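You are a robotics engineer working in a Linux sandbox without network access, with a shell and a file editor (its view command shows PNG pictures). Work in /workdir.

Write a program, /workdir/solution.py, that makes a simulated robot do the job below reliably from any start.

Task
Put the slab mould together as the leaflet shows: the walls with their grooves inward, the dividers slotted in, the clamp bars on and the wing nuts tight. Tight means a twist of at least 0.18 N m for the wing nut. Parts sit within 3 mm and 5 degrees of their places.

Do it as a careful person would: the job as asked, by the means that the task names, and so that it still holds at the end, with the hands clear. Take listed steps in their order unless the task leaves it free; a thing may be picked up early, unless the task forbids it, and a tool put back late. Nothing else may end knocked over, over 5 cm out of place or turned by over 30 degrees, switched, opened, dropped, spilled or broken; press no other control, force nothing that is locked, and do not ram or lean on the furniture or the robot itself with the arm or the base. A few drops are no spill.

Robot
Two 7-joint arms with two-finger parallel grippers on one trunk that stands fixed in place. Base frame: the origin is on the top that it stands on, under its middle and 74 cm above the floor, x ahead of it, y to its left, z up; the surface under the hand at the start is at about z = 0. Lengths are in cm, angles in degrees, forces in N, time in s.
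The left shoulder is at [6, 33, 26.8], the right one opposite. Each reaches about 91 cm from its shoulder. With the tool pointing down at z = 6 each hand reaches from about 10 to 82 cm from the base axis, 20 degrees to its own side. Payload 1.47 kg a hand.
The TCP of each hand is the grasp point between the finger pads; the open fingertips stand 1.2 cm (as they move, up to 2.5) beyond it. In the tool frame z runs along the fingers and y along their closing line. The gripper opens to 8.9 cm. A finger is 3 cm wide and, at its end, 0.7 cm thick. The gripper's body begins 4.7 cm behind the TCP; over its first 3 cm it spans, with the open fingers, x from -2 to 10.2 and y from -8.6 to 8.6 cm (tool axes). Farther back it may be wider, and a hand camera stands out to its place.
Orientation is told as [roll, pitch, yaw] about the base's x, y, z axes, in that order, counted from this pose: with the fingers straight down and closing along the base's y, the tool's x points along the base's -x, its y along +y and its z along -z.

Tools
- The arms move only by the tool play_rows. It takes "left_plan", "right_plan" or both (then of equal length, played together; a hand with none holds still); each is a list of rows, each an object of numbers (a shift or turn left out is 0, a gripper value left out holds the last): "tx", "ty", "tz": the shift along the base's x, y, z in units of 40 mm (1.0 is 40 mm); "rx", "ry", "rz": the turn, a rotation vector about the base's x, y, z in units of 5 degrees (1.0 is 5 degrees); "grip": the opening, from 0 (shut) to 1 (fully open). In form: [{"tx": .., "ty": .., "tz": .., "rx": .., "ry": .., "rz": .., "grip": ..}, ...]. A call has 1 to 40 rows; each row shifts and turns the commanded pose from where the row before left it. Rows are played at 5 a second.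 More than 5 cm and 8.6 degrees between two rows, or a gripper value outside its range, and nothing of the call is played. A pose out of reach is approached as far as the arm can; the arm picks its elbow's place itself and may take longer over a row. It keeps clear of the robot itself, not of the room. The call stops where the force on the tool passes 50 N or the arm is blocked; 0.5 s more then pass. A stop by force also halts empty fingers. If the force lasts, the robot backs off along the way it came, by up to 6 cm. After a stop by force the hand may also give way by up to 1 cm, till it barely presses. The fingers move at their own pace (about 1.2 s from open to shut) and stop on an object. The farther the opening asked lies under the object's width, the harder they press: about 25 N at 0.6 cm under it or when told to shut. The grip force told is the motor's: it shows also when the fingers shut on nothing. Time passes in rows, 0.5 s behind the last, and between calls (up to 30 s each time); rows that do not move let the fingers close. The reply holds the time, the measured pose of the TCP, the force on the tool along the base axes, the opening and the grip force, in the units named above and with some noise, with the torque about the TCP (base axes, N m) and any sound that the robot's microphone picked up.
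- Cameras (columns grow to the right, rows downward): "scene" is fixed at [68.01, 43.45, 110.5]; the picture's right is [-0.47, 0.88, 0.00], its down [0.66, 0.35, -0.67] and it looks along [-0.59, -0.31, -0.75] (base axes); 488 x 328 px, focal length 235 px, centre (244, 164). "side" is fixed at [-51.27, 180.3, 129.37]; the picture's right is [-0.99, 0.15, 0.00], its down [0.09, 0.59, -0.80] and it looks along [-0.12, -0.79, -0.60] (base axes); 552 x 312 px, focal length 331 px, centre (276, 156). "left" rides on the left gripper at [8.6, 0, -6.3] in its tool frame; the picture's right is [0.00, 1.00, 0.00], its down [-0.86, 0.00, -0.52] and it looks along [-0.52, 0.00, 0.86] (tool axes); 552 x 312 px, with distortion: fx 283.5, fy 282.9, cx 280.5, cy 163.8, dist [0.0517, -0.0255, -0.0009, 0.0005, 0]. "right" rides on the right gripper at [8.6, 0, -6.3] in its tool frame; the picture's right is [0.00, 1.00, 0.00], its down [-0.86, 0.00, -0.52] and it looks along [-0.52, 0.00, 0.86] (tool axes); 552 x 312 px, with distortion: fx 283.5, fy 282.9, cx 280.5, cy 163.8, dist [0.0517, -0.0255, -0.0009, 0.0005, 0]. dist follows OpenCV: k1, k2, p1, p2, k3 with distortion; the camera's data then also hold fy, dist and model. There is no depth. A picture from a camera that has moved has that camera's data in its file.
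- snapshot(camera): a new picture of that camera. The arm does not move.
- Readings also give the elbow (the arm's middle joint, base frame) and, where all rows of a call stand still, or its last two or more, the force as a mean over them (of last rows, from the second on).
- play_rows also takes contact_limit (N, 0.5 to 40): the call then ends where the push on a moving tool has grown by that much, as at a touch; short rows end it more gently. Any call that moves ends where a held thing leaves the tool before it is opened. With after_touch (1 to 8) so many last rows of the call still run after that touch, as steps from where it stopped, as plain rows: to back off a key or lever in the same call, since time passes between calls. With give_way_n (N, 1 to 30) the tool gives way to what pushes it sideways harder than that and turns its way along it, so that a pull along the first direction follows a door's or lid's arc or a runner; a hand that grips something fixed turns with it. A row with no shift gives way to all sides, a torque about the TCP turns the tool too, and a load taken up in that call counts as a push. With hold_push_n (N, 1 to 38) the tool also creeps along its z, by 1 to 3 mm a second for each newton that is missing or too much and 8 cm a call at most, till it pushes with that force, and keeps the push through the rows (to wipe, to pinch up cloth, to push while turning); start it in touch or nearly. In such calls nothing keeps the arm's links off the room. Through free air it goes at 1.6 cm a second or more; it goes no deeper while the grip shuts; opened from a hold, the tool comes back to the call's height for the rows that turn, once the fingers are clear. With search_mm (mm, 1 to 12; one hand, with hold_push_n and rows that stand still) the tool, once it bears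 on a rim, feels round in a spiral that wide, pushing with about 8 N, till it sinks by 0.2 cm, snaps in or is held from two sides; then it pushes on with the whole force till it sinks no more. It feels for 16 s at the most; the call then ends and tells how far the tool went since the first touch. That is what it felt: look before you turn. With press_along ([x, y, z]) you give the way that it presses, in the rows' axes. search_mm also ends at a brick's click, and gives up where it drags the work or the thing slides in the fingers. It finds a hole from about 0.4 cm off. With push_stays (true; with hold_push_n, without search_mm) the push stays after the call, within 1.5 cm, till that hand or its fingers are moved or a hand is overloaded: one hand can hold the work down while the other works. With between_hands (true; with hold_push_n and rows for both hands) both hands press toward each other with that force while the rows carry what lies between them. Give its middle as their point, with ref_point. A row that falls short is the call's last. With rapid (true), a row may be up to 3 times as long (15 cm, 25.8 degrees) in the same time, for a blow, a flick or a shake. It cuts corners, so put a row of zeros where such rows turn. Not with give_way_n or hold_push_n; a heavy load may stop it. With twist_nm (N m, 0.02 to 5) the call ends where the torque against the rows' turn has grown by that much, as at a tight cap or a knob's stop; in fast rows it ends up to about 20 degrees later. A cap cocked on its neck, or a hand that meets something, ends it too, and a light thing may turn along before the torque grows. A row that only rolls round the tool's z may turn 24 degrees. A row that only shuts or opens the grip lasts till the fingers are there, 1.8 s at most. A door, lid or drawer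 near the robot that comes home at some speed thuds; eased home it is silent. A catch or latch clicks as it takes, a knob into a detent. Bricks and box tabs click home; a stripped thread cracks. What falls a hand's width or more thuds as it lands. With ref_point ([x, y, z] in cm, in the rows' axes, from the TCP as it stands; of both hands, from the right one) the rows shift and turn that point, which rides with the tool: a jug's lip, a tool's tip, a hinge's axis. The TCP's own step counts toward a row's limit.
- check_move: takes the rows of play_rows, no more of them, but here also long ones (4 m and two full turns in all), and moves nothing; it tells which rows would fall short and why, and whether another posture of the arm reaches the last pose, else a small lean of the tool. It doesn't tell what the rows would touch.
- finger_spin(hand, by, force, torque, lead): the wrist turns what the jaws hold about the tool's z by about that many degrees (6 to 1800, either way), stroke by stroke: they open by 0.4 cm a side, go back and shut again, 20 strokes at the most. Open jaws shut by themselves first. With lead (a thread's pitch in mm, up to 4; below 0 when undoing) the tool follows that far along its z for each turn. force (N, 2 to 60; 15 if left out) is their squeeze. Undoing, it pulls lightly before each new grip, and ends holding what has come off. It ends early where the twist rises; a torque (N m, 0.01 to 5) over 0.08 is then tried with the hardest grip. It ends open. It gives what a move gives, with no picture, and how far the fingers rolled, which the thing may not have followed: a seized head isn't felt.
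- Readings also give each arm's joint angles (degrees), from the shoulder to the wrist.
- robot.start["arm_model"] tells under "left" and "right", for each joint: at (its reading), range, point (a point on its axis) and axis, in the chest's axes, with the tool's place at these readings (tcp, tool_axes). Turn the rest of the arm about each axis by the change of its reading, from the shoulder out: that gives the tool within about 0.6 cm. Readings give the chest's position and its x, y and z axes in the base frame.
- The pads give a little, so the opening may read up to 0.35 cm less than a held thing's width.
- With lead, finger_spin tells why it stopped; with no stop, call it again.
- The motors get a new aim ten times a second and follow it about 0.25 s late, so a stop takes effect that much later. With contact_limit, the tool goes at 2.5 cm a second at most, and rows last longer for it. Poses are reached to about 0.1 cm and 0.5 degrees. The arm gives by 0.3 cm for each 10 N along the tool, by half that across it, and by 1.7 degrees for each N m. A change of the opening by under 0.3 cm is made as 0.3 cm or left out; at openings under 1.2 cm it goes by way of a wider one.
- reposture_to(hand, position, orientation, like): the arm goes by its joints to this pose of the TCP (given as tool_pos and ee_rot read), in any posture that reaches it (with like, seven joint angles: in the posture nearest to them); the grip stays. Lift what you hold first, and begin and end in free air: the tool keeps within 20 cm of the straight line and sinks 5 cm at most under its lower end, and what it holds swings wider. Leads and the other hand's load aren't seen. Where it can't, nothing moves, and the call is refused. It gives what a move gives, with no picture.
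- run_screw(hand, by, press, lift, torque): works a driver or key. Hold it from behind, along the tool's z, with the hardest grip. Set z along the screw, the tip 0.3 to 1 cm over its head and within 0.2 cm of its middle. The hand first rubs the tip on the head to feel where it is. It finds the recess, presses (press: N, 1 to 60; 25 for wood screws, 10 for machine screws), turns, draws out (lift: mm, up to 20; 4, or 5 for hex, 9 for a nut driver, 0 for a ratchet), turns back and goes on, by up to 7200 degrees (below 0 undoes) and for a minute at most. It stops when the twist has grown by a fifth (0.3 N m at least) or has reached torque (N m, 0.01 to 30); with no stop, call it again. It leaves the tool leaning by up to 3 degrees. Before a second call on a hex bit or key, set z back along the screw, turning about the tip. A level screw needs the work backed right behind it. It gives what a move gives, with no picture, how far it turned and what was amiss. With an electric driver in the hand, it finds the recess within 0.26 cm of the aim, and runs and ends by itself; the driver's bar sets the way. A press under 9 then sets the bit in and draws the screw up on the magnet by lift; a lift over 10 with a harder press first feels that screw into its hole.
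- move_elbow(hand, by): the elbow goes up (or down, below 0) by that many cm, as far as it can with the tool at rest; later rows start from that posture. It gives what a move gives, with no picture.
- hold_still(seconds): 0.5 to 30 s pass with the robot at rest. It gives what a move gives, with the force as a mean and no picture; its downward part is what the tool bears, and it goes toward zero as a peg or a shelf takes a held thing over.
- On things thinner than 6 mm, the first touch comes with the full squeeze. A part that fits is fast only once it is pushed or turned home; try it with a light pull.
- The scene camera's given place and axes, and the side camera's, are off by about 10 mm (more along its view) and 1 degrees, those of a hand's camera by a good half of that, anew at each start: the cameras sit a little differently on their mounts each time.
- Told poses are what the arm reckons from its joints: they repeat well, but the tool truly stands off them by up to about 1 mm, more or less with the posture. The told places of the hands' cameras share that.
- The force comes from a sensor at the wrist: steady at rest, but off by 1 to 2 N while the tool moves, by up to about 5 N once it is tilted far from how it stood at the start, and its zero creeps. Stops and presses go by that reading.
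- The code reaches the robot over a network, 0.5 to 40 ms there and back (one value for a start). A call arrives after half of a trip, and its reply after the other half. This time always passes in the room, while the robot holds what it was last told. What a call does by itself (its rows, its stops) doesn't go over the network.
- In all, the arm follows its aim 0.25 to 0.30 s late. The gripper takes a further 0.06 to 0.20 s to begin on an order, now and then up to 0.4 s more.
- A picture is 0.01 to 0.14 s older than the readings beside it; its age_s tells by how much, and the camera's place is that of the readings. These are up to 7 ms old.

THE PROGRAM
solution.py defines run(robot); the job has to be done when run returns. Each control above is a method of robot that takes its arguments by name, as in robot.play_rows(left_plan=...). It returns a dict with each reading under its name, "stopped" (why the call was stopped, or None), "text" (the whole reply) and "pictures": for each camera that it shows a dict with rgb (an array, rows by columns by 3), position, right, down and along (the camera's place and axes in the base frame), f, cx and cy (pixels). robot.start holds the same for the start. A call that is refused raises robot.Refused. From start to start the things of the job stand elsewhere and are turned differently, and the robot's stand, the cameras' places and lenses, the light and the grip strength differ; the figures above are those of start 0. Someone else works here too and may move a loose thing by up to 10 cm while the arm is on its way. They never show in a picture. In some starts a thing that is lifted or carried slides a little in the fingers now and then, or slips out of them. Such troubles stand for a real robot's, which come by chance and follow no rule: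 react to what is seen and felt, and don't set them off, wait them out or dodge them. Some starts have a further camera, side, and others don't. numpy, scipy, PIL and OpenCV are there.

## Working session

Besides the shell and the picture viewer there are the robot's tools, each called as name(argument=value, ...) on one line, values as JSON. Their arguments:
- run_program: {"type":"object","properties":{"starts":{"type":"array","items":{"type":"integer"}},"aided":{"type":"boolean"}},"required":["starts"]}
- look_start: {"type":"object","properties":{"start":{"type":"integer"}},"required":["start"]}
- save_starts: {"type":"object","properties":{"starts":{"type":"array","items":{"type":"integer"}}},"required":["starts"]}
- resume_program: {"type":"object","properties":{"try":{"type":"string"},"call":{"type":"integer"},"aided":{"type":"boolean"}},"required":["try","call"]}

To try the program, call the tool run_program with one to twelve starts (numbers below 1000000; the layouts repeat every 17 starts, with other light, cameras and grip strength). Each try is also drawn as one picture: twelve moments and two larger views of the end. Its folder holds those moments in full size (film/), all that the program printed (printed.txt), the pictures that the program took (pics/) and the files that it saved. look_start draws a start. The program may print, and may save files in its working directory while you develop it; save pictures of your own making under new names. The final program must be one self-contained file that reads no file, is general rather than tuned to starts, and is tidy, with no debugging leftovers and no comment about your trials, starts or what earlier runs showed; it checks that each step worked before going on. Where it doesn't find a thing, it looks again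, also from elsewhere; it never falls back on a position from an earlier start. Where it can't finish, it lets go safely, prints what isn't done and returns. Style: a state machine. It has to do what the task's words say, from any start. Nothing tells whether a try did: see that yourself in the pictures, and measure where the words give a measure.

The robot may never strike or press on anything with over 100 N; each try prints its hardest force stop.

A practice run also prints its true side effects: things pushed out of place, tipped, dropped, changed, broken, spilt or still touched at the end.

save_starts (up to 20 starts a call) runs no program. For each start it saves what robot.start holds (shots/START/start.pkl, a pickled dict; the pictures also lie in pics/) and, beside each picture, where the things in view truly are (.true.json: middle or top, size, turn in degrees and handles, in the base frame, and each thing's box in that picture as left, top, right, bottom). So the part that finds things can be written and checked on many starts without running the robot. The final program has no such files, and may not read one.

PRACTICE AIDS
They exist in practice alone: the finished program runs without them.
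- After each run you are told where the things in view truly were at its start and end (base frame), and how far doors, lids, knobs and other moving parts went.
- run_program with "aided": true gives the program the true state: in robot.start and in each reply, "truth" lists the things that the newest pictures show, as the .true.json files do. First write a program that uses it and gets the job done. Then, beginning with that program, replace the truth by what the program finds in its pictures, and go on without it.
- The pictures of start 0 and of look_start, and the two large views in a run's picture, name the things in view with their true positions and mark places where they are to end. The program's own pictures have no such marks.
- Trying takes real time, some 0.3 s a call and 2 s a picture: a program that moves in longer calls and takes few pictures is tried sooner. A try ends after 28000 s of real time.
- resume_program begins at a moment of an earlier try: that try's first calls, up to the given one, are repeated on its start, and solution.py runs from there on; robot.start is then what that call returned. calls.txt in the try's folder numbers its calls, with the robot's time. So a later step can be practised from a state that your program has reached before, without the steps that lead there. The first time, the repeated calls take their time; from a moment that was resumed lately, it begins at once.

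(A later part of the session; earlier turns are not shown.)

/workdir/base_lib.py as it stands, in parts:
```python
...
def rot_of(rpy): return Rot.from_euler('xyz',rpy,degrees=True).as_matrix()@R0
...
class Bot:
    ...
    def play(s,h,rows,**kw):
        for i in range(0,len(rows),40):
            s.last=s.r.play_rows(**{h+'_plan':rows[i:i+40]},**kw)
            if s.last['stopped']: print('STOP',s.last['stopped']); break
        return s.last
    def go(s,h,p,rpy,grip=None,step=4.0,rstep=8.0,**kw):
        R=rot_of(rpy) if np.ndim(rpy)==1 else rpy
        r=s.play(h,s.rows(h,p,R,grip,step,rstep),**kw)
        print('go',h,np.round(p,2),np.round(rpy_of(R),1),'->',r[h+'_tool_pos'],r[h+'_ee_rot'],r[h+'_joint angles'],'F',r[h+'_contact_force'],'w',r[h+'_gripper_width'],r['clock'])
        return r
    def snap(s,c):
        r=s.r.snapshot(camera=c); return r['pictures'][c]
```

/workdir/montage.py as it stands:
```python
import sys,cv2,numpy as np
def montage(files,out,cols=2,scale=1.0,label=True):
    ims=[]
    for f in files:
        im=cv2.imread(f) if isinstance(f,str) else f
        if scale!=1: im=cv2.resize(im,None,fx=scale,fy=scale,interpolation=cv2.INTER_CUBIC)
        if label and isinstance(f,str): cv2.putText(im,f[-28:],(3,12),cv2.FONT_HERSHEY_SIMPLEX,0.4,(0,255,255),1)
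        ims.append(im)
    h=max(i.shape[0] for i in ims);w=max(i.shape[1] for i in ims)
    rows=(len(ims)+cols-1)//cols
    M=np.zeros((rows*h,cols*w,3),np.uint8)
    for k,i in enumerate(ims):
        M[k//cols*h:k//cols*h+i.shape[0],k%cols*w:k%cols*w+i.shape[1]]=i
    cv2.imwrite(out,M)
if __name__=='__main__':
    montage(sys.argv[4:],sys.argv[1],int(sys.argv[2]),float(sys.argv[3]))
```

View /workdir/tmp/m.png

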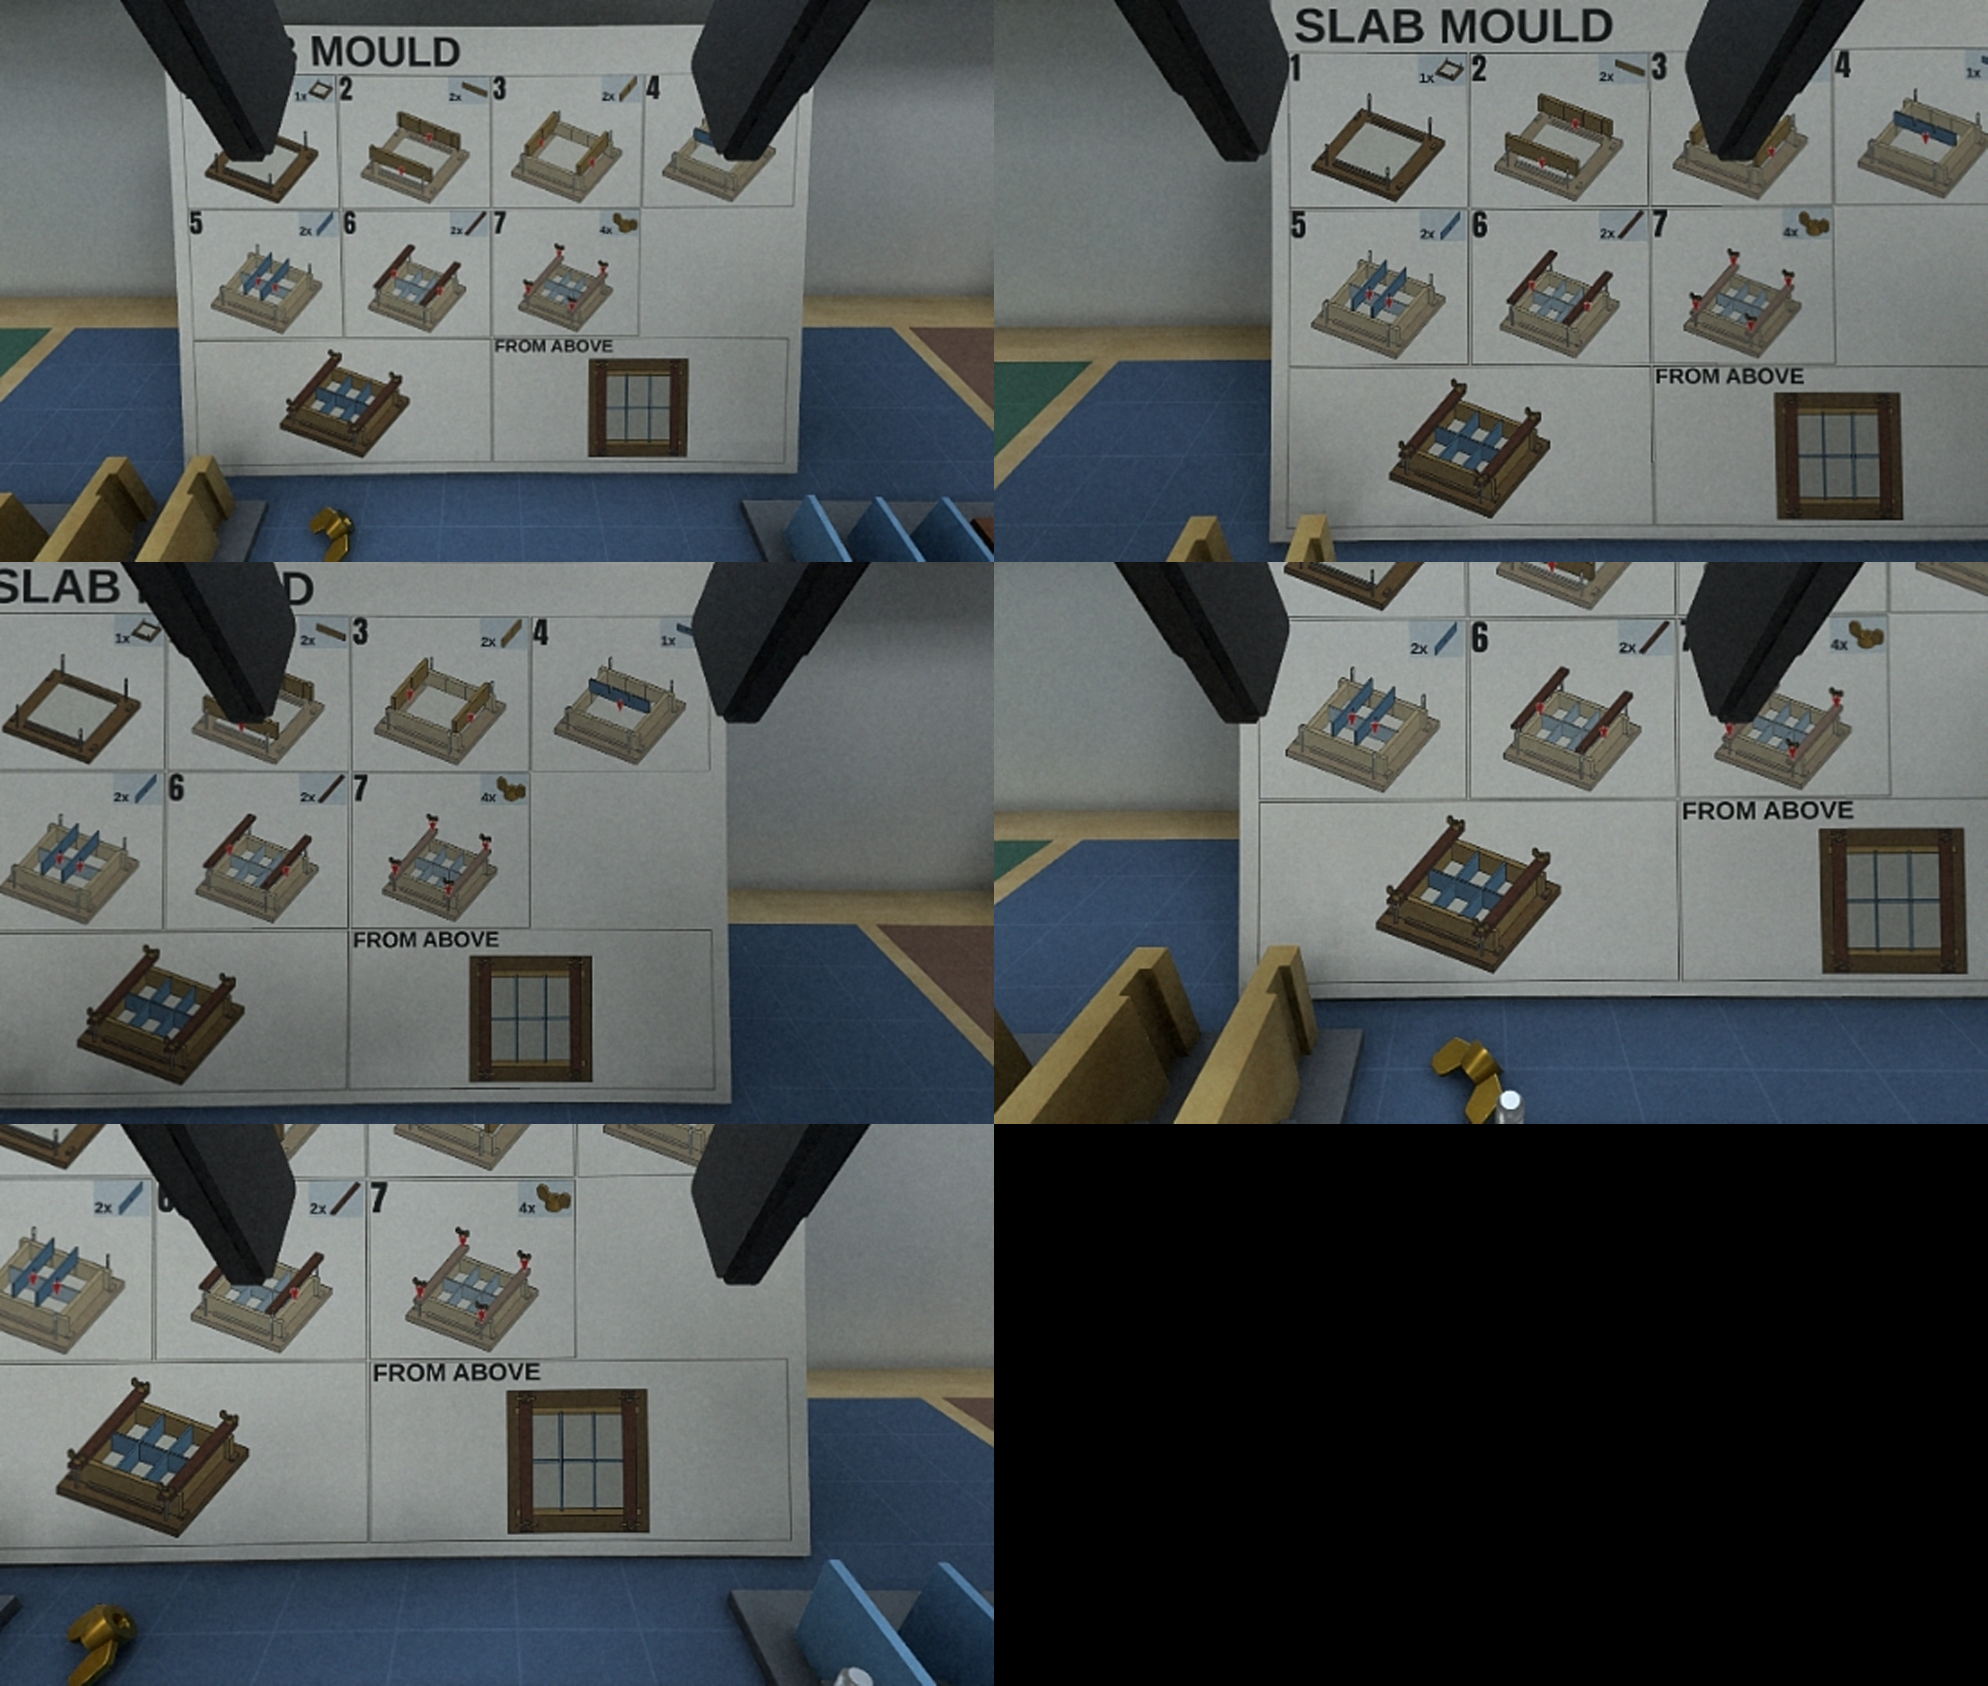

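View /workdir/tmp/m2.png

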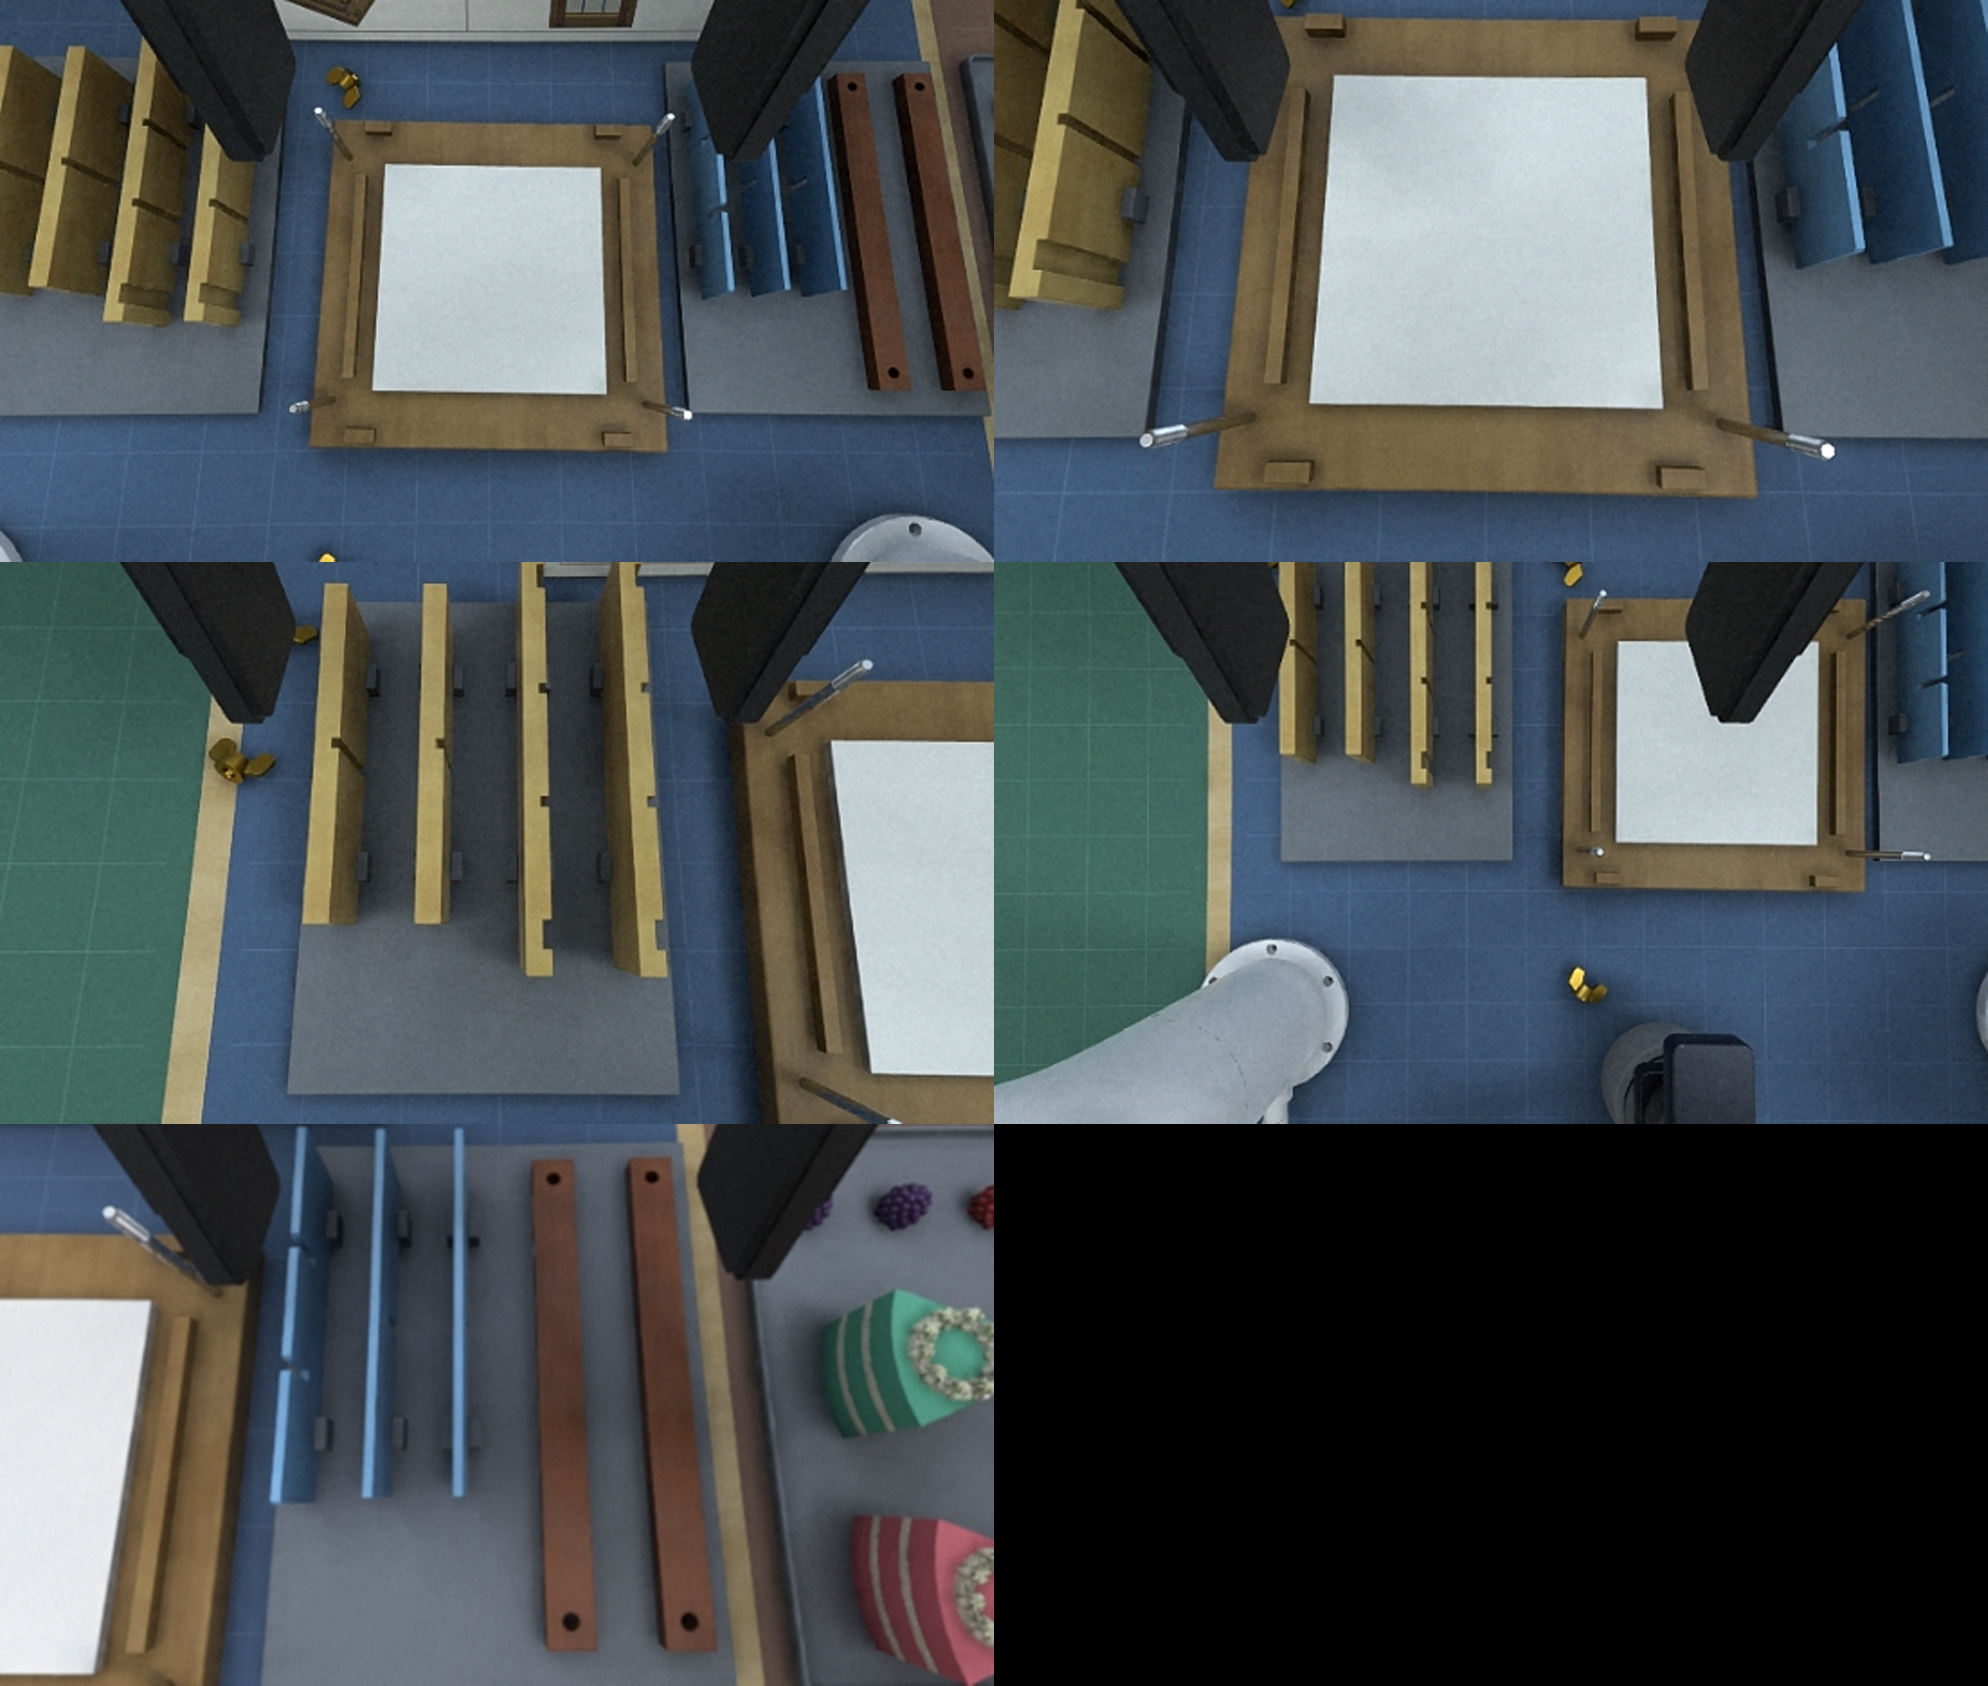

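```bash
cd /workdir; cat >> base_lib.py <<'E'
CAM=np.array([8.6,0,-6.3]); ALONG=np.array([-0.5182,0,0.8552])
def look_pose(pt,dist,yaw,pitch,roll=0):
    R=Rot.from_euler('z',yaw,degrees=True).as_matrix()@rot_of([roll,pitch,0])
    return np.array(pt)-dist*(R@ALONG)-R@CAM,R
E
cat base_lib.py > solution.py; cat >> solution.py <<'E'
def run(robot):
    b=Bot(robot)
    b.go('right',[35,-45,35],[0,0,0])
    def lk(pt,d,yaw,pitch,roll=0,h='left'):
        p,R=look_pose(pt,d,yaw,pitch,roll)
        b.go(h,p,R); b.play(h,[{}]*2); b.snap(h)
    c=robot.check_move(left_plan=[dict(tx=20.0,rz=-18.0)]); print(c)
    c=robot.check_move(left_plan=[dict(rz=-30.0),dict(rz=-30.0),dict(rz=-20.0)]); print(c)
    c=robot.check_move(left_plan=[dict(rz=10.0),dict(rz=10.0),dict(rz=10.0)]); print(c)
    B=[28.8,-4.2,1.5]
    lk(B,38,0,30); lk(B,32,0,0); lk(B,32,0,25,25); lk(B,32,0,25,-25)
    lk(B,36,-45,20); lk(B,36,-90,30); lk(B,32,-90,0); lk(B,36,-135,20); lk(B,36,-180,30); lk(B,32,-180,5)
    lk(B,36,-90,30)
    lk([36,3,1.5],24,-45,15); lk([21,3,1.5],24,-45,15); lk([36,-12,1.5],24,-45,15); lk([21,-12,1.5],24,-45,15)
    W=[35.9,22.5,3]
    lk(W,34,0,30); lk(W,30,0,10); lk(W,30,0,20,30); lk(W,34,-90,30); lk(W,30,-90,40);lk(W,30,-90,5)
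    lk([29,17.5,5],17,0,20); lk([41,17.5,5],17,0,20); lk([36,27.5,5],17,0,20)
    N=[36.7,36.7,0.6]
    lk(N,24,0,20)
    lk(N,14.5,0,10);lk(N,14.5,-60,10);lk(N,14.5,-120,10);lk(N,17,-120,30);lk(N,15,-180,5);lk(N,15,-240,0);lk(N,15,-290,0)
    b.go('left',[35,40,30],[0,0,-200]);b.go('left',[35,40,30],[0,0,-100])
    D=[35,-28,3]
    for a in [(D,34,0,30),(D,30,0,10),(D,30,0,20,30),(D,30,0,20,-30),(D,34,-90,30),(D,30,-90,0),([35.9,-22,3],22,-90,0),([35.9,-22,3],24,-90,-15),([40,-35,2],16,0,15),([25,-35,2],16,0,15)]:
        lk(*a,h='right')
E
```

```text
(no output)
```

run_program(starts=[0])

```text
start 0: the program ran to its end; ended at 126 s after 132 calls; force stops 0; side effects: none; picture: runs/003_start0/film.png
truly, at the start (base frame, cm): slab mould base middle [28.8, -4.2, 4.7], turned 179.0 degrees; long wall middle [35.9, 20.0, 3.3], turned -180.0 degrees; short wall middle [35.9, 30.0, 3.3], turned -180.0 degrees; one-slot divider middle [35.9, -23.9, 3.0], turned -180.0 degrees; clamp bar middle [32.9, -32.4, 1.4], turned -180.0 degrees; long wall middle [35.9, 15.0, 3.3], turned -180.0 degrees; short wall middle [35.9, 25.0, 3.3], turned -180.0 degrees; one-slot divider middle [35.9, -27.6, 3.0], turned -180.0 degrees; clamp bar middle [32.9, -37.6, 1.4], turned -180.0 degrees; two-slot divider middle [35.9, -20.2, 3.0], turned -180.0 degrees; wing nut middle [45.4, 34.6, 0.6], turned 52.0 degrees; wing nut middle [44.7, 7.8, 0.6], turned -144.0 degrees; wing nut middle [36.7, 36.7, 0.6], turned 69.0 degrees; parts holder middle [32.9, -29.2, 1.0], turned -90.0 degrees; leaflet middle [58.6, -2.1, 13.3], turned -90.0 degrees; parts holder middle [32.9, 22.5, 1.0], turned -90.0 degrees
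truly, at the end (base frame, cm): slab mould base middle [28.8, -4.2, 4.7], turned 179.0 degrees; long wall middle [35.9, 20.0, 3.3], turned -180.0 degrees; short wall middle [35.9, 30.1, 3.3], turned -180.0 degrees; one-slot divider middle [35.9, -23.9, 3.0], turned -180.0 degrees; clamp bar middle [32.9, -32.4, 1.4], turned -180.0 degrees; long wall middle [35.9, 15.0, 3.3], turned -180.0 degrees; short wall middle [35.9, 25.0, 3.3], turned -180.0 degrees; one-slot divider middle [35.9, -27.6, 3.0], turned -180.0 degrees; clamp bar middle [32.9, -37.6, 1.4], turned -180.0 degrees; two-slot divider middle [35.9, -20.2, 3.0], turned -180.0 degrees; wing nut middle [45.4, 34.6, 0.6], turned 52.0 degrees; wing nut middle [36.7, 36.7, 0.6], turned 69.0 degrees; parts holder middle [32.9, -29.2, 1.0], turned -90.0 degrees; pink cake slice middle [23.4, -48.6, 3.1], turned 90.0 degrees; green cake slice middle [33.1, -48.6, 3.1], turned 90.0 degrees; cake parts tray middle [32.9, -53.5, 0.6], turned -90.0 degrees
.98, 6.29] [-0.1, 10.7, -54.0] [-83.5, 114.2, 105.1, 145.8, -91.1, 128.8, -174.9] F [-0.2, -0.3, 0.1] w 8.87 79.9
go left [36.29 37.42  7.13] [  0.   0. 120.] -> [36.41, 37.43, 7.11] [0.2, -0.2, 119.8] [-105.4, 97.2, 101.2, 153.1, -83.1, 101.7, -12.5] F [0.2, -0.6, 0.4] w 8.87 85.8
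go left [36.98 37.48  7.13] [ 0.  0. 70.] -> [36.93, 37.45, 7.08] [0.0, -0.2, 70.2] [-104.3, 98.6, 101.2, 152.4, -84.3, 102.9, -61.9] F [-0.2, -0.5, 0.3] w 8.87 88.8
go left [35 40 30] [  0.   0. 160.] -> [35.04, 40.0, 30.12] [0.0, 0.0, 160.0] [-107.3, 72.9, 134.9, 131.5, -45.5, 108.0, 18.8] F [-0.1, -0.3, 0.4] w 8.87 92.8
go left [35 40 30] [   0.    0. -100.] -> [35.02, 40.03, 29.85] [-0.2, 0.4, -100.2] [-129.9, 54.1, 138.8, 134.4, -32.6, 91.8, 101.8] F [0.0, -0.2, 0.3] w 8.87 96.0
go right [ 38.58 -28.    27.23] [ 0. 30.  0.] -> [38.61, -27.89, 27.28] [-0.2, 30.3, 0.0] [96.5, -24.8, -78.1, 111.4, -12.1, 102.8, -153.9] F [-0.6, -0.7, 0.0] w 8.87 97.5
go right [ 31.52 -28.    23.27] [ 0. 10.  0.] -> [31.52, -28.12, 23.26] [0.1, 9.8, 0.0] [66.2, -50.7, -43.9, 143.6, -26.5, 87.1, -139.3] F [0.0, -0.3, 0.3] w 8.87 99.7
go right [ 34.21 -37.68  21.13] [30. 20. -0.] -> [34.21, -37.71, 21.11] [30.0, 19.9, -0.3] [64.0, -61.3, -72.0, 132.4, -22.5, 90.7, -157.4] F [-0.5, 0.5, 0.6] w 8.87 102.1
go right [ 34.21 -18.32  21.13] [-30.  20.   0.] -> [34.29, -18.3, 21.18] [-30.2, 19.9, -0.2] [102.8, -1.4, -65.0, 121.1, -13.5, 93.2, -143.7] F [-0.1, -1.1, -1.1] w 8.87 105.3
go right [ 35.   -31.58  27.23] [  0.  30. -90.] -> [34.93, -31.66, 27.12] [0.0, 30.1, -90.0] [44.3, -55.4, -48.5, 143.7, -8.8, 74.5, -78.5] F [-0.1, 0.6, 0.5] w 8.87 109.6
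go right [ 35.   -21.05  22.36] [  0.   0. -90.] -> [34.98, -20.95, 22.36] [0.1, -0.1, -89.9] [50.8, -34.0, -24.6, 145.6, -14.8, 66.6, -54.1] F [-0.5, 0.0, -0.3] w 8.87 112.0
go right [ 35.9  -19.2   15.51] [  0.   0. -90.] -> [36.03, -19.25, 15.5] [-0.3, -0.1, -89.9] [52.3, -24.0, -27.3, 150.6, -13.6, 52.1, -54.5] F [-0.1, -0.2, -0.1] w 8.87 114.0
go right [ 35.9  -14.61  15.75] [ -0. -15. -90.] -> [35.9, -14.69, 15.69] [-0.2, -15.3, -90.2] [56.0, -10.5, -17.2, 139.0, -16.7, 62.1, -41.2] F [-0.2, -0.4, -0.3] w 8.87 116.8
go right [ 42.21 -35.     9.05] [ 0. 15.  0.] -> [42.2, -35.0, 9.1] [0.4, 15.3, 0.1] [95.0, -50.6, -90.4, 131.5, -48.5, 76.8, -144.3] F [-0.9, -0.5, 0.1] w 8.87 122.4
go right [ 27.21 -35.     9.05] [ 0. 15.  0.] -> [27.18, -35.0, 8.98] [0.0, 14.8, -0.1] [60.6, -59.9, -68.0, 160.5, -49.6, 80.0, -141.5] F [-0.8, -0.5, -0.2] w 8.87 124.8
```

```bash
cd /workdir; cut -c1-900 runs/003_start0/printed.txt | head -45; ls runs/003_start0/pics/*.png | xargs -n1 basename | tr '\n' ' '; cat runs/003_start0/pics/01*_left.json
```

```text
go right [ 35 -45  35] [0. 0. 0.] -> [34.94, -45.05, 35.0] [0.1, -0.1, 0.0] [57.7, -59.4, -43.4, 122.4, -37.6, 104.5, -159.2] F [-0.1, -0.2, -0.1] w 8.87 2.0
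{'stopped': None, 'text': 'left hand would fall short: row 1 (row 1: joint 7 at its end (1 is at the shoulder); short by 50.8 cm and 57.0 degrees; no clear posture reaches the last pose from here)', 'left hand would fall short': 'row 1 (row 1: joint 7 at its end (1 is at the shoulder); short by 50.8 cm and 57.0 degrees; no clear posture reaches the last pose from here)', 'pictures': {}}
{'stopped': None, 'text': 'left hand would fall short: row 1, 2 (row 1: joint 1, 7 at its end (1 is at the shoulder); short by 0.0 cm and 47.0 degrees; another posture of the arm reaches the last pose)', 'left hand would fall short': 'row 1, 2 (row 1: joint 1, 7 at its end (1 is at the shoulder); short by 0.0 cm and 47.0 degrees; another posture of the arm reaches the last pose)', 'pictures': {}}
{'stopped': None, 'text': 'every row is in reach', 'every row is in reach': '', 'pictures': {}}
go left [32.29 -4.2  29.73] [ 0. 30.  0.] -> [32.33, -4.16, 29.83] [-0.1, 29.7, -0.2] [63.3, 13.2, -22.8, 90.6, 24.1, 100.2, -140.7] F [-0.2, 0.2, -1.1] w 8.87 4.4
go left [20.82 -4.2  22.57] [0. 0. 0.] -> [20.75, -4.26, 22.53] [-0.4, 0.2, 0.2] [75.9, -13.1, -7.2, 131.2, -1.5, 61.5, -110.2] F [0.6, -0.2, 0.0] w 8.87 7.6
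go left [ 29.63 -13.1   22.18] [25. 25.  0.] -> [29.63, -13.16, 22.17] [25.1, 25.1, -0.1] [65.6, 45.1, -12.3, 53.5, 13.7, 116.7, -129.2] F [-1.1, -0.2, -0.7] w 8.87 10.2
go left [29.63  4.7  22.18] [-25.  25.  -0.] -> [29.63, 4.77, 22.16] [-25.1, 24.9, 0.1] [57.5, -17.3, -24.8, 138.8, 30.2, 65.5, -155.1] F [0.3, -0.5, -0.9] w 8.87 13.2
go left [28.04 -3.44 27.95] [ -0.  20. -45.] -> [27.99, -3.39, 28.01] [0.2, 19.9, -45.1] [68.3, 6.6, -12.4, 98.9, 4.8, 94.3, -169.9] F [-0.4, 0.1, -0.5] w 8.87 16.3
go left [28.8  -7.74 27.73] [  0.  30. -90.] -> [28.75, -7.88, 27.73] [0.1, 30.1, -90.0] [19.6, 50.1, 83.5, 75.1, -47.6, 124.6, -175.2] F [-0.7, 0.4, -0.2] w 8.87 20.0
go left [28.8   3.78 22.57] [  0.   0. -90.] -> [28.72, 3.75, 22.59] [0.0, 0.2, -90.3] [-39.1, 66.3, 117.8, 131.1, -54.3, 93.5, -171.4] F [0.1, -0.1, 0.4] w 8.87 23.2
go left [29.56 -3.44 27.95] [   0.   20. -135.] -> [29.21, -0.34, 25.65] [1.7, 11.2, -115.1] [11.5, 103.2, 140.4, 112.4, -84.6, 152.7, -175.5] F [-0.1, -0.2, 0.9] w 8.87 25.7
go left [25.26 -4.2  27.73] [   0.   30. -180.] -> [29.18, -0.32, 25.64] [1.8, 11.4, -115.1] [11.5, 103.2, 140.3, 112.4, -84.6, 152.7, -175.5] F [-0.2, 0.0, 0.7] w 8.87 27.5
go left [34.92 -4.2  23.18] [   0.    5. -180.] -> [29.18, -0.32, 25.64] [1.8, 11.4, -115.1] [11.5, 103.2, 140.3, 112.4, -84.6, 152.7, -175.5] F [-0.1, 0.0, 0.4] w 8.87 29.3
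go left [28.8  -7.74 27.73] [  0.  30. -90.] -> [28.81, -7.69, 27.72] [0.0, 29.8, -89.8] [28.8, 83.3, 125.4, 71.3, -82.7, 154.5, -159.3] F [-1.3, 0.2, 0.4] w 8.87 31.7
go left [35.98  3.02 16.23] [ -0.  15. -45.] -> [35.92, 2.96, 16.22] [0.4, 15.1, -44.8] [-13.2, 101.7, 119.8, 109.4, -77.4, 131.4, -123.6] F [-0.1, 0.1, 0.3] w 8.87 34.4
go left [20.98  3.02 16.23] [ -0.  15. -45.] -> [20.96, 3.12, 16.29] [0.0, 14.8, -45.0] [-14.6, 98.4, 115.8, 129.4, -63.9, 119.3, -102.5] F [-0.2, 0.1, 0.2] w 8.87 36.8
go left [ 35.98 -11.98  16.23] [ -0.  15. -45.] -> [36.0, -12.01, 16.17] [-0.1, 15.1, -45.0] [9.5, 87.4, 109.4, 80.6, -78.1, 119.6, -129.3] F [-0.2, 0.1, 0.0] w 8.87 39.6
go left [ 20.98 -11.98  16.23] [ -0.  15. -45.] -> [20.96, -12.03, 16.25] [0.2, 15.0, -45.0] [11.1, 90.8, 110.8, 100.5, -71.6, 115.9, -107.0] F [0.1, 0.3, -0.4] w 8.87 41.9
go left [39.48 22.5  27.23] [ 0. 30.  0.] -> [39.47, 22.55, 27.3] [-0.1, 30.1, 0.0] [-40.4, 95.3, 128.3, 100.6, -48.5, 137.8, -93.1] F [-0.3, -0.2, -0.9] w 8.87 45.9
go left [32.42 22.5  23.27] [ 0. 10.  0.] -> [32.44, 22.46, 23.22] [0.0, 9.7, 0.3] [-55.0, 100.4, 130.9, 133.8, -54.9, 126.7, -89.9] F [-0.5, -0.4, -0.2] w 8.87 48.0
go left [35.11 12.82 21.13] [30. 20. -0.] -> [35.12, 12.85, 21.18] [30.0, 19.9, -0.2] [-22.2, 78.4, 108.1, 104.4, -52.6, 134.8, -88.6] F [-1.3, 0.5, -0.7] w 8.87 50.4
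go left [35.9  18.92 27.23] [  0.  30. -90.] -> [35.88, 18.9, 27.19] [-0.1, 29.9, -90.4] [-19.3, 92.5, 131.6, 113.5, -61.2, 157.9, -161.1] F [-0.8, 0.1, 0.3] w 8.87 54.2
go left [35.9  15.38 22.29] [  0.  40. -90.] -> [35.9, 15.35, 22.3] [0.1, 40.5, -89.9] [-13.1, 91.8, 119.4, 110.2, -65.7, 157.6, -159.0] F [-1.2, 0.2, 0.3] w 8.87 56.2
go left [35.9  27.73 22.89] [  0.   5. -90.] -> [35.85, 27.55, 23.02] [0.1, 5.2, -89.8] [-36.8, 117.9, 148.9, 133.5, -67.8, 155.8, -175.8] F [-0.1, 0.0, 0.4] w 8.87 58.7
go left [31.62 17.5  12.81] [ 0. 20.  0.] -> [31.68, 17.55, 12.83] [-0.1, 20.1, 0.2] [-58.5, 96.8, 108.0, 136.7, -60.4, 109.9, -94.6] F [-0.1, -0.4, -0.4] w 8.87 62.7
go left [43.62 17.5  12.81] [ 0. 20.  0.] -> [43.63, 17.49, 12.79] [0.0, 20.0, 0.0] [-48.1, 92.5, 106.0, 113.6, -66.0, 112.9, -107.7] F [-0.3, -0.2, -0.2] w 8.87 64.9
go left [38.62 27.5  12.81] [ 0. 20.  0.] -> [38.6, 27.49, 12.83] [-0.1, 20.0, 0.1] [-68.1, 97.2, 109.0, 127.9, -64.2, 118.3, -112.2] F [-0.1, -0.2, -0.6] w 8.87 67.0
go left [37.96 36.7  15.28] [ 0. 20.  0.] -> [37.97, 36.74, 15.24] [-0.2, 19.9, 0.1] [-79.5, 97.8, 114.0, 127.1, -63.2, 125.9, -122.9] F [-0.1, -0.2, -0.3] w 8.87 69.2
go left [38.83 36.7   6.42] [ 0. 10.  0.] -> [38.83, 36.66, 6.48] [-0.2, 9.9, 0.0] [-91.4, 99.4, 100.7, 140.3, -79.9, 110.3, -129.4] F [0.1, -0.6, 0.0] w 8.87 71.4
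go left [37.76 34.86  6.42] [ -0.  10. -60.] -> [37.82, 35.06, 6.28] [-0.2, 10.1, -54.1] [-84.0, 114.6, 105.1, 145.9, -91.4, 128.6, -175.6] F [0.1, -0.4, 0.1] w 8.87 74.6
go left [35.64 34.86  6.42] [   0.   10. -120.] -> [37.78, 35.05, 6.29] [-0.2, 10.2, -54.0] [-83.9, 114.5, 105.1, 145.9, -91.3, 128.6, -175.4] F [-0.3, -0.3, 0.5] w 8.87 76.3
go left [34.73 33.29  7.84] [   0.   30. -120.] -> [37.68, 34.98, 6.29] [-0.1, 10.7, -54.0] [-83.5, 114.2, 105.0, 145.8, -91.1, 128.8, -174.9] F [-0.3, -0.2, 0.1] w 8.87 78.1
go left [35.31 36.7   7.03] [   0.    5. -180.] -> [37.69, 34.98, 6.29] [-0.1, 10.7, -54.0] [-83.5, 114.2, 105.1, 145.8, -91.1, 128.8, -174.9] F [-0.2, -0.3, 0.1] w 8.87 79.9
go left [36.29 37.42  7.13] [  0.   0. 120.] -> [36.41, 37.43, 7.11] [0.2, -0.2, 119.8] [-105.4, 97.2, 101.2, 153.1, -83.1, 101.7, -12.5] F [0.2, -0.6, 0.4] w 8.87 85.8
go left [36.98 37.48  7.13] [ 0.  0. 70.] -> [36.93, 37.45, 7.08] [0.0, -0.2, 70.2] [-104.3, 98.6, 101.2, 152.4, -84.3, 102.9, -61.9] F [-0.2, -0.5, 0.3] w 8.87 88.8
go left [35 40 30] [  0.   0. 160.] -> [35.04, 40.0, 30.12] [0.0, 0.0, 160.0] [-107.3, 72.9, 134.9, 131.5, -45.5, 108.0, 18.8] F [-0.1, -0.3, 0.4] w 8.87 92.8
go left [35 40 30] [   0.    0. -100.] -> [35.02, 40.03, 29.85] [-0.2, 0.4, -100.2] [-129.9, 54.1, 138.8, 134.4, -32.6, 91.8, 101.8] F [0.0, -0.2, 0.3] w 8.87 96.0
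go right [ 38.58 -28.    27.23] [ 0. 30.  0.] -> [38.61, -27.89, 27.28] [-0.2, 30.3, 0.0] [96.5, -24.8, -78.1, 111.4, -12.1, 102.8, -153.9] F [-0.6, -0.7, 0.0] w 8.87 97.5
go right [ 31.52 -28.    23.27] [ 0. 10.  0.] -> [31.52, -28.12, 23.26] [0.1, 9.8, 0.0] [66.2, -50.7, -43.9, 143.6, -26.5, 87.1, -139.3] F [0.0, -0.3, 0.3] w 8.87 99.7
go right [ 34.21 -37.68  21.13] [30. 20. -0.] -> [34.21, -37.71, 21.11] [30.0, 19.9, -0.3] [64.0, -61.3, -72.0, 132.4, -22.5, 90.7, -157.4] F [-0.5, 0.5, 0.6] w 8.87 102.1
go right [ 34.21 -18.32  21.13] [-30.  20.   0.] -> [34.29, -18.3, 21.18] [-30.2, 19.9, -0.2] [102.8, -1.4, -65.0, 121.1, -13.5, 93.2, -143.7] F [-0.1, -1.1, -1.1] w 8.87 105.3
go right [ 35.   -31.58  27.23] [  0.  30. -90.] -> [34.93, -31.66, 27.12] [0.0, 30.1, -90.0] [44.3, -55.4, -48.5, 143.7, -8.8, 74.5, -78.5] F [-0.1, 0.6, 0.5] w 8.87 109.6
go right [ 35.   -21.05  22.36] [  0.   0. -90.] -> [34.98, -20.95, 22.36] [0.1, -0.1, -89.9] [50.8, -34.0, -24.6, 145.6, -14.8, 66.6, -54.1] F [-0.5, 0.0, -0.3] w 8.87 112.0
go right [ 35.9  -19.2   15.51] [  0.   0. -90.] -> [36.03, -19.25, 15.5] [-0.3, -0.1, -89.9] [52.3, -24.0, -27.3, 150.6, -13.6, 52.1, -54.5] F [-0.1, -0.2, -0.1] w 8.87 114.0
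000_left.png 000_right.png 000_scene.png 000_side.png 008_left.png 011_left.png 014_left.png 018_left.png 021_left.png 025_left.png 028_left.png 032_left.png 035_left.png 038_left.png 042_left.png 045_left.png 049_left.png 052_left.png 056_left.png 059_left.png 063_left.png 066_left.png 070_left.png 073_left.png 077_left.png 080_left.png 084_left.png 087_left.png 091_left.png 094_left.png 098_left.png 101_left.png 104_left.png 108_left.png 112_left.png 115_left.png 122_right.png 125_right.png 128_right.png 132_right.png 135_right.png 139_right.png 142_right.png 146_right.png 149_right.png 153_right.png {"position": [12.18, -4.27, 28.81], "right": [-0.0032, 1.0, -0.0058], "down": [0.8573, 0.0057, 0.5148], "along": [0.5148, -0.0034, -0.8573], "f": 283.5, "cx": 280.5, "cy": 163.8, "fy": 282.9, "dist": [0.0517, -0.0255, -0.0009, 0.0005, 0], "model": "radial", "age_s": 0.087}{"position": [24.27, -15.82, 30.97], "right": [0.1794, 0.9052, 0.3853], "down": [0.9738, -0.2191, 0.0612], "along": [0.1398, 0.3641, -0.9208], "f": 283.5, "cx": 280.5, "cy": 163.8, "fy": 282.9, "dist": [0.0517, -0.0255, -0.0009, 0.0005, 0], "model": "radial", "age_s": 0.082}{"position": [24.22, 7.39, 30.94], "right": [-0.1798, 0.9067, -0.3815], "down": [0.9733, 0.2202, 0.0645], "along": [0.1424, -0.3597, -0.9221], "f": 283.5, "cx": 280.5, "cy": 163.8, "fy": 282.9, "dist": [0.0517, -0.0255, -0.0009, 0.0005, 0], "model": "radial", "age_s": 0.065}
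```

```bash
cd /workdir; python3 - <<'E'
import cv2
from montage import montage
P='runs/003_start0/pics/'
def c(n,s=70): 
    im=cv2.imread(P+n+'.png'); return im[164-s:164+s,280-s:280+s]
ims=[c(n) for n in ['094_left','098_left','112_left','115_left']]
im=cv2.imread('runs/002_start0/pics/011_left.png'); ims.append(im[0:100,230:330]); im=cv2.imread('runs/002_start0/pics/013_left.png'); ims.append(im[0:100,450:550])
montage(ims,'tmp/m.png',3,4)
montage([P+n+'.png' for n in ['045_left','080_left','149_right','142_right']],'tmp/m2.png',2,1.7)
E
```

```text
(no output)
```

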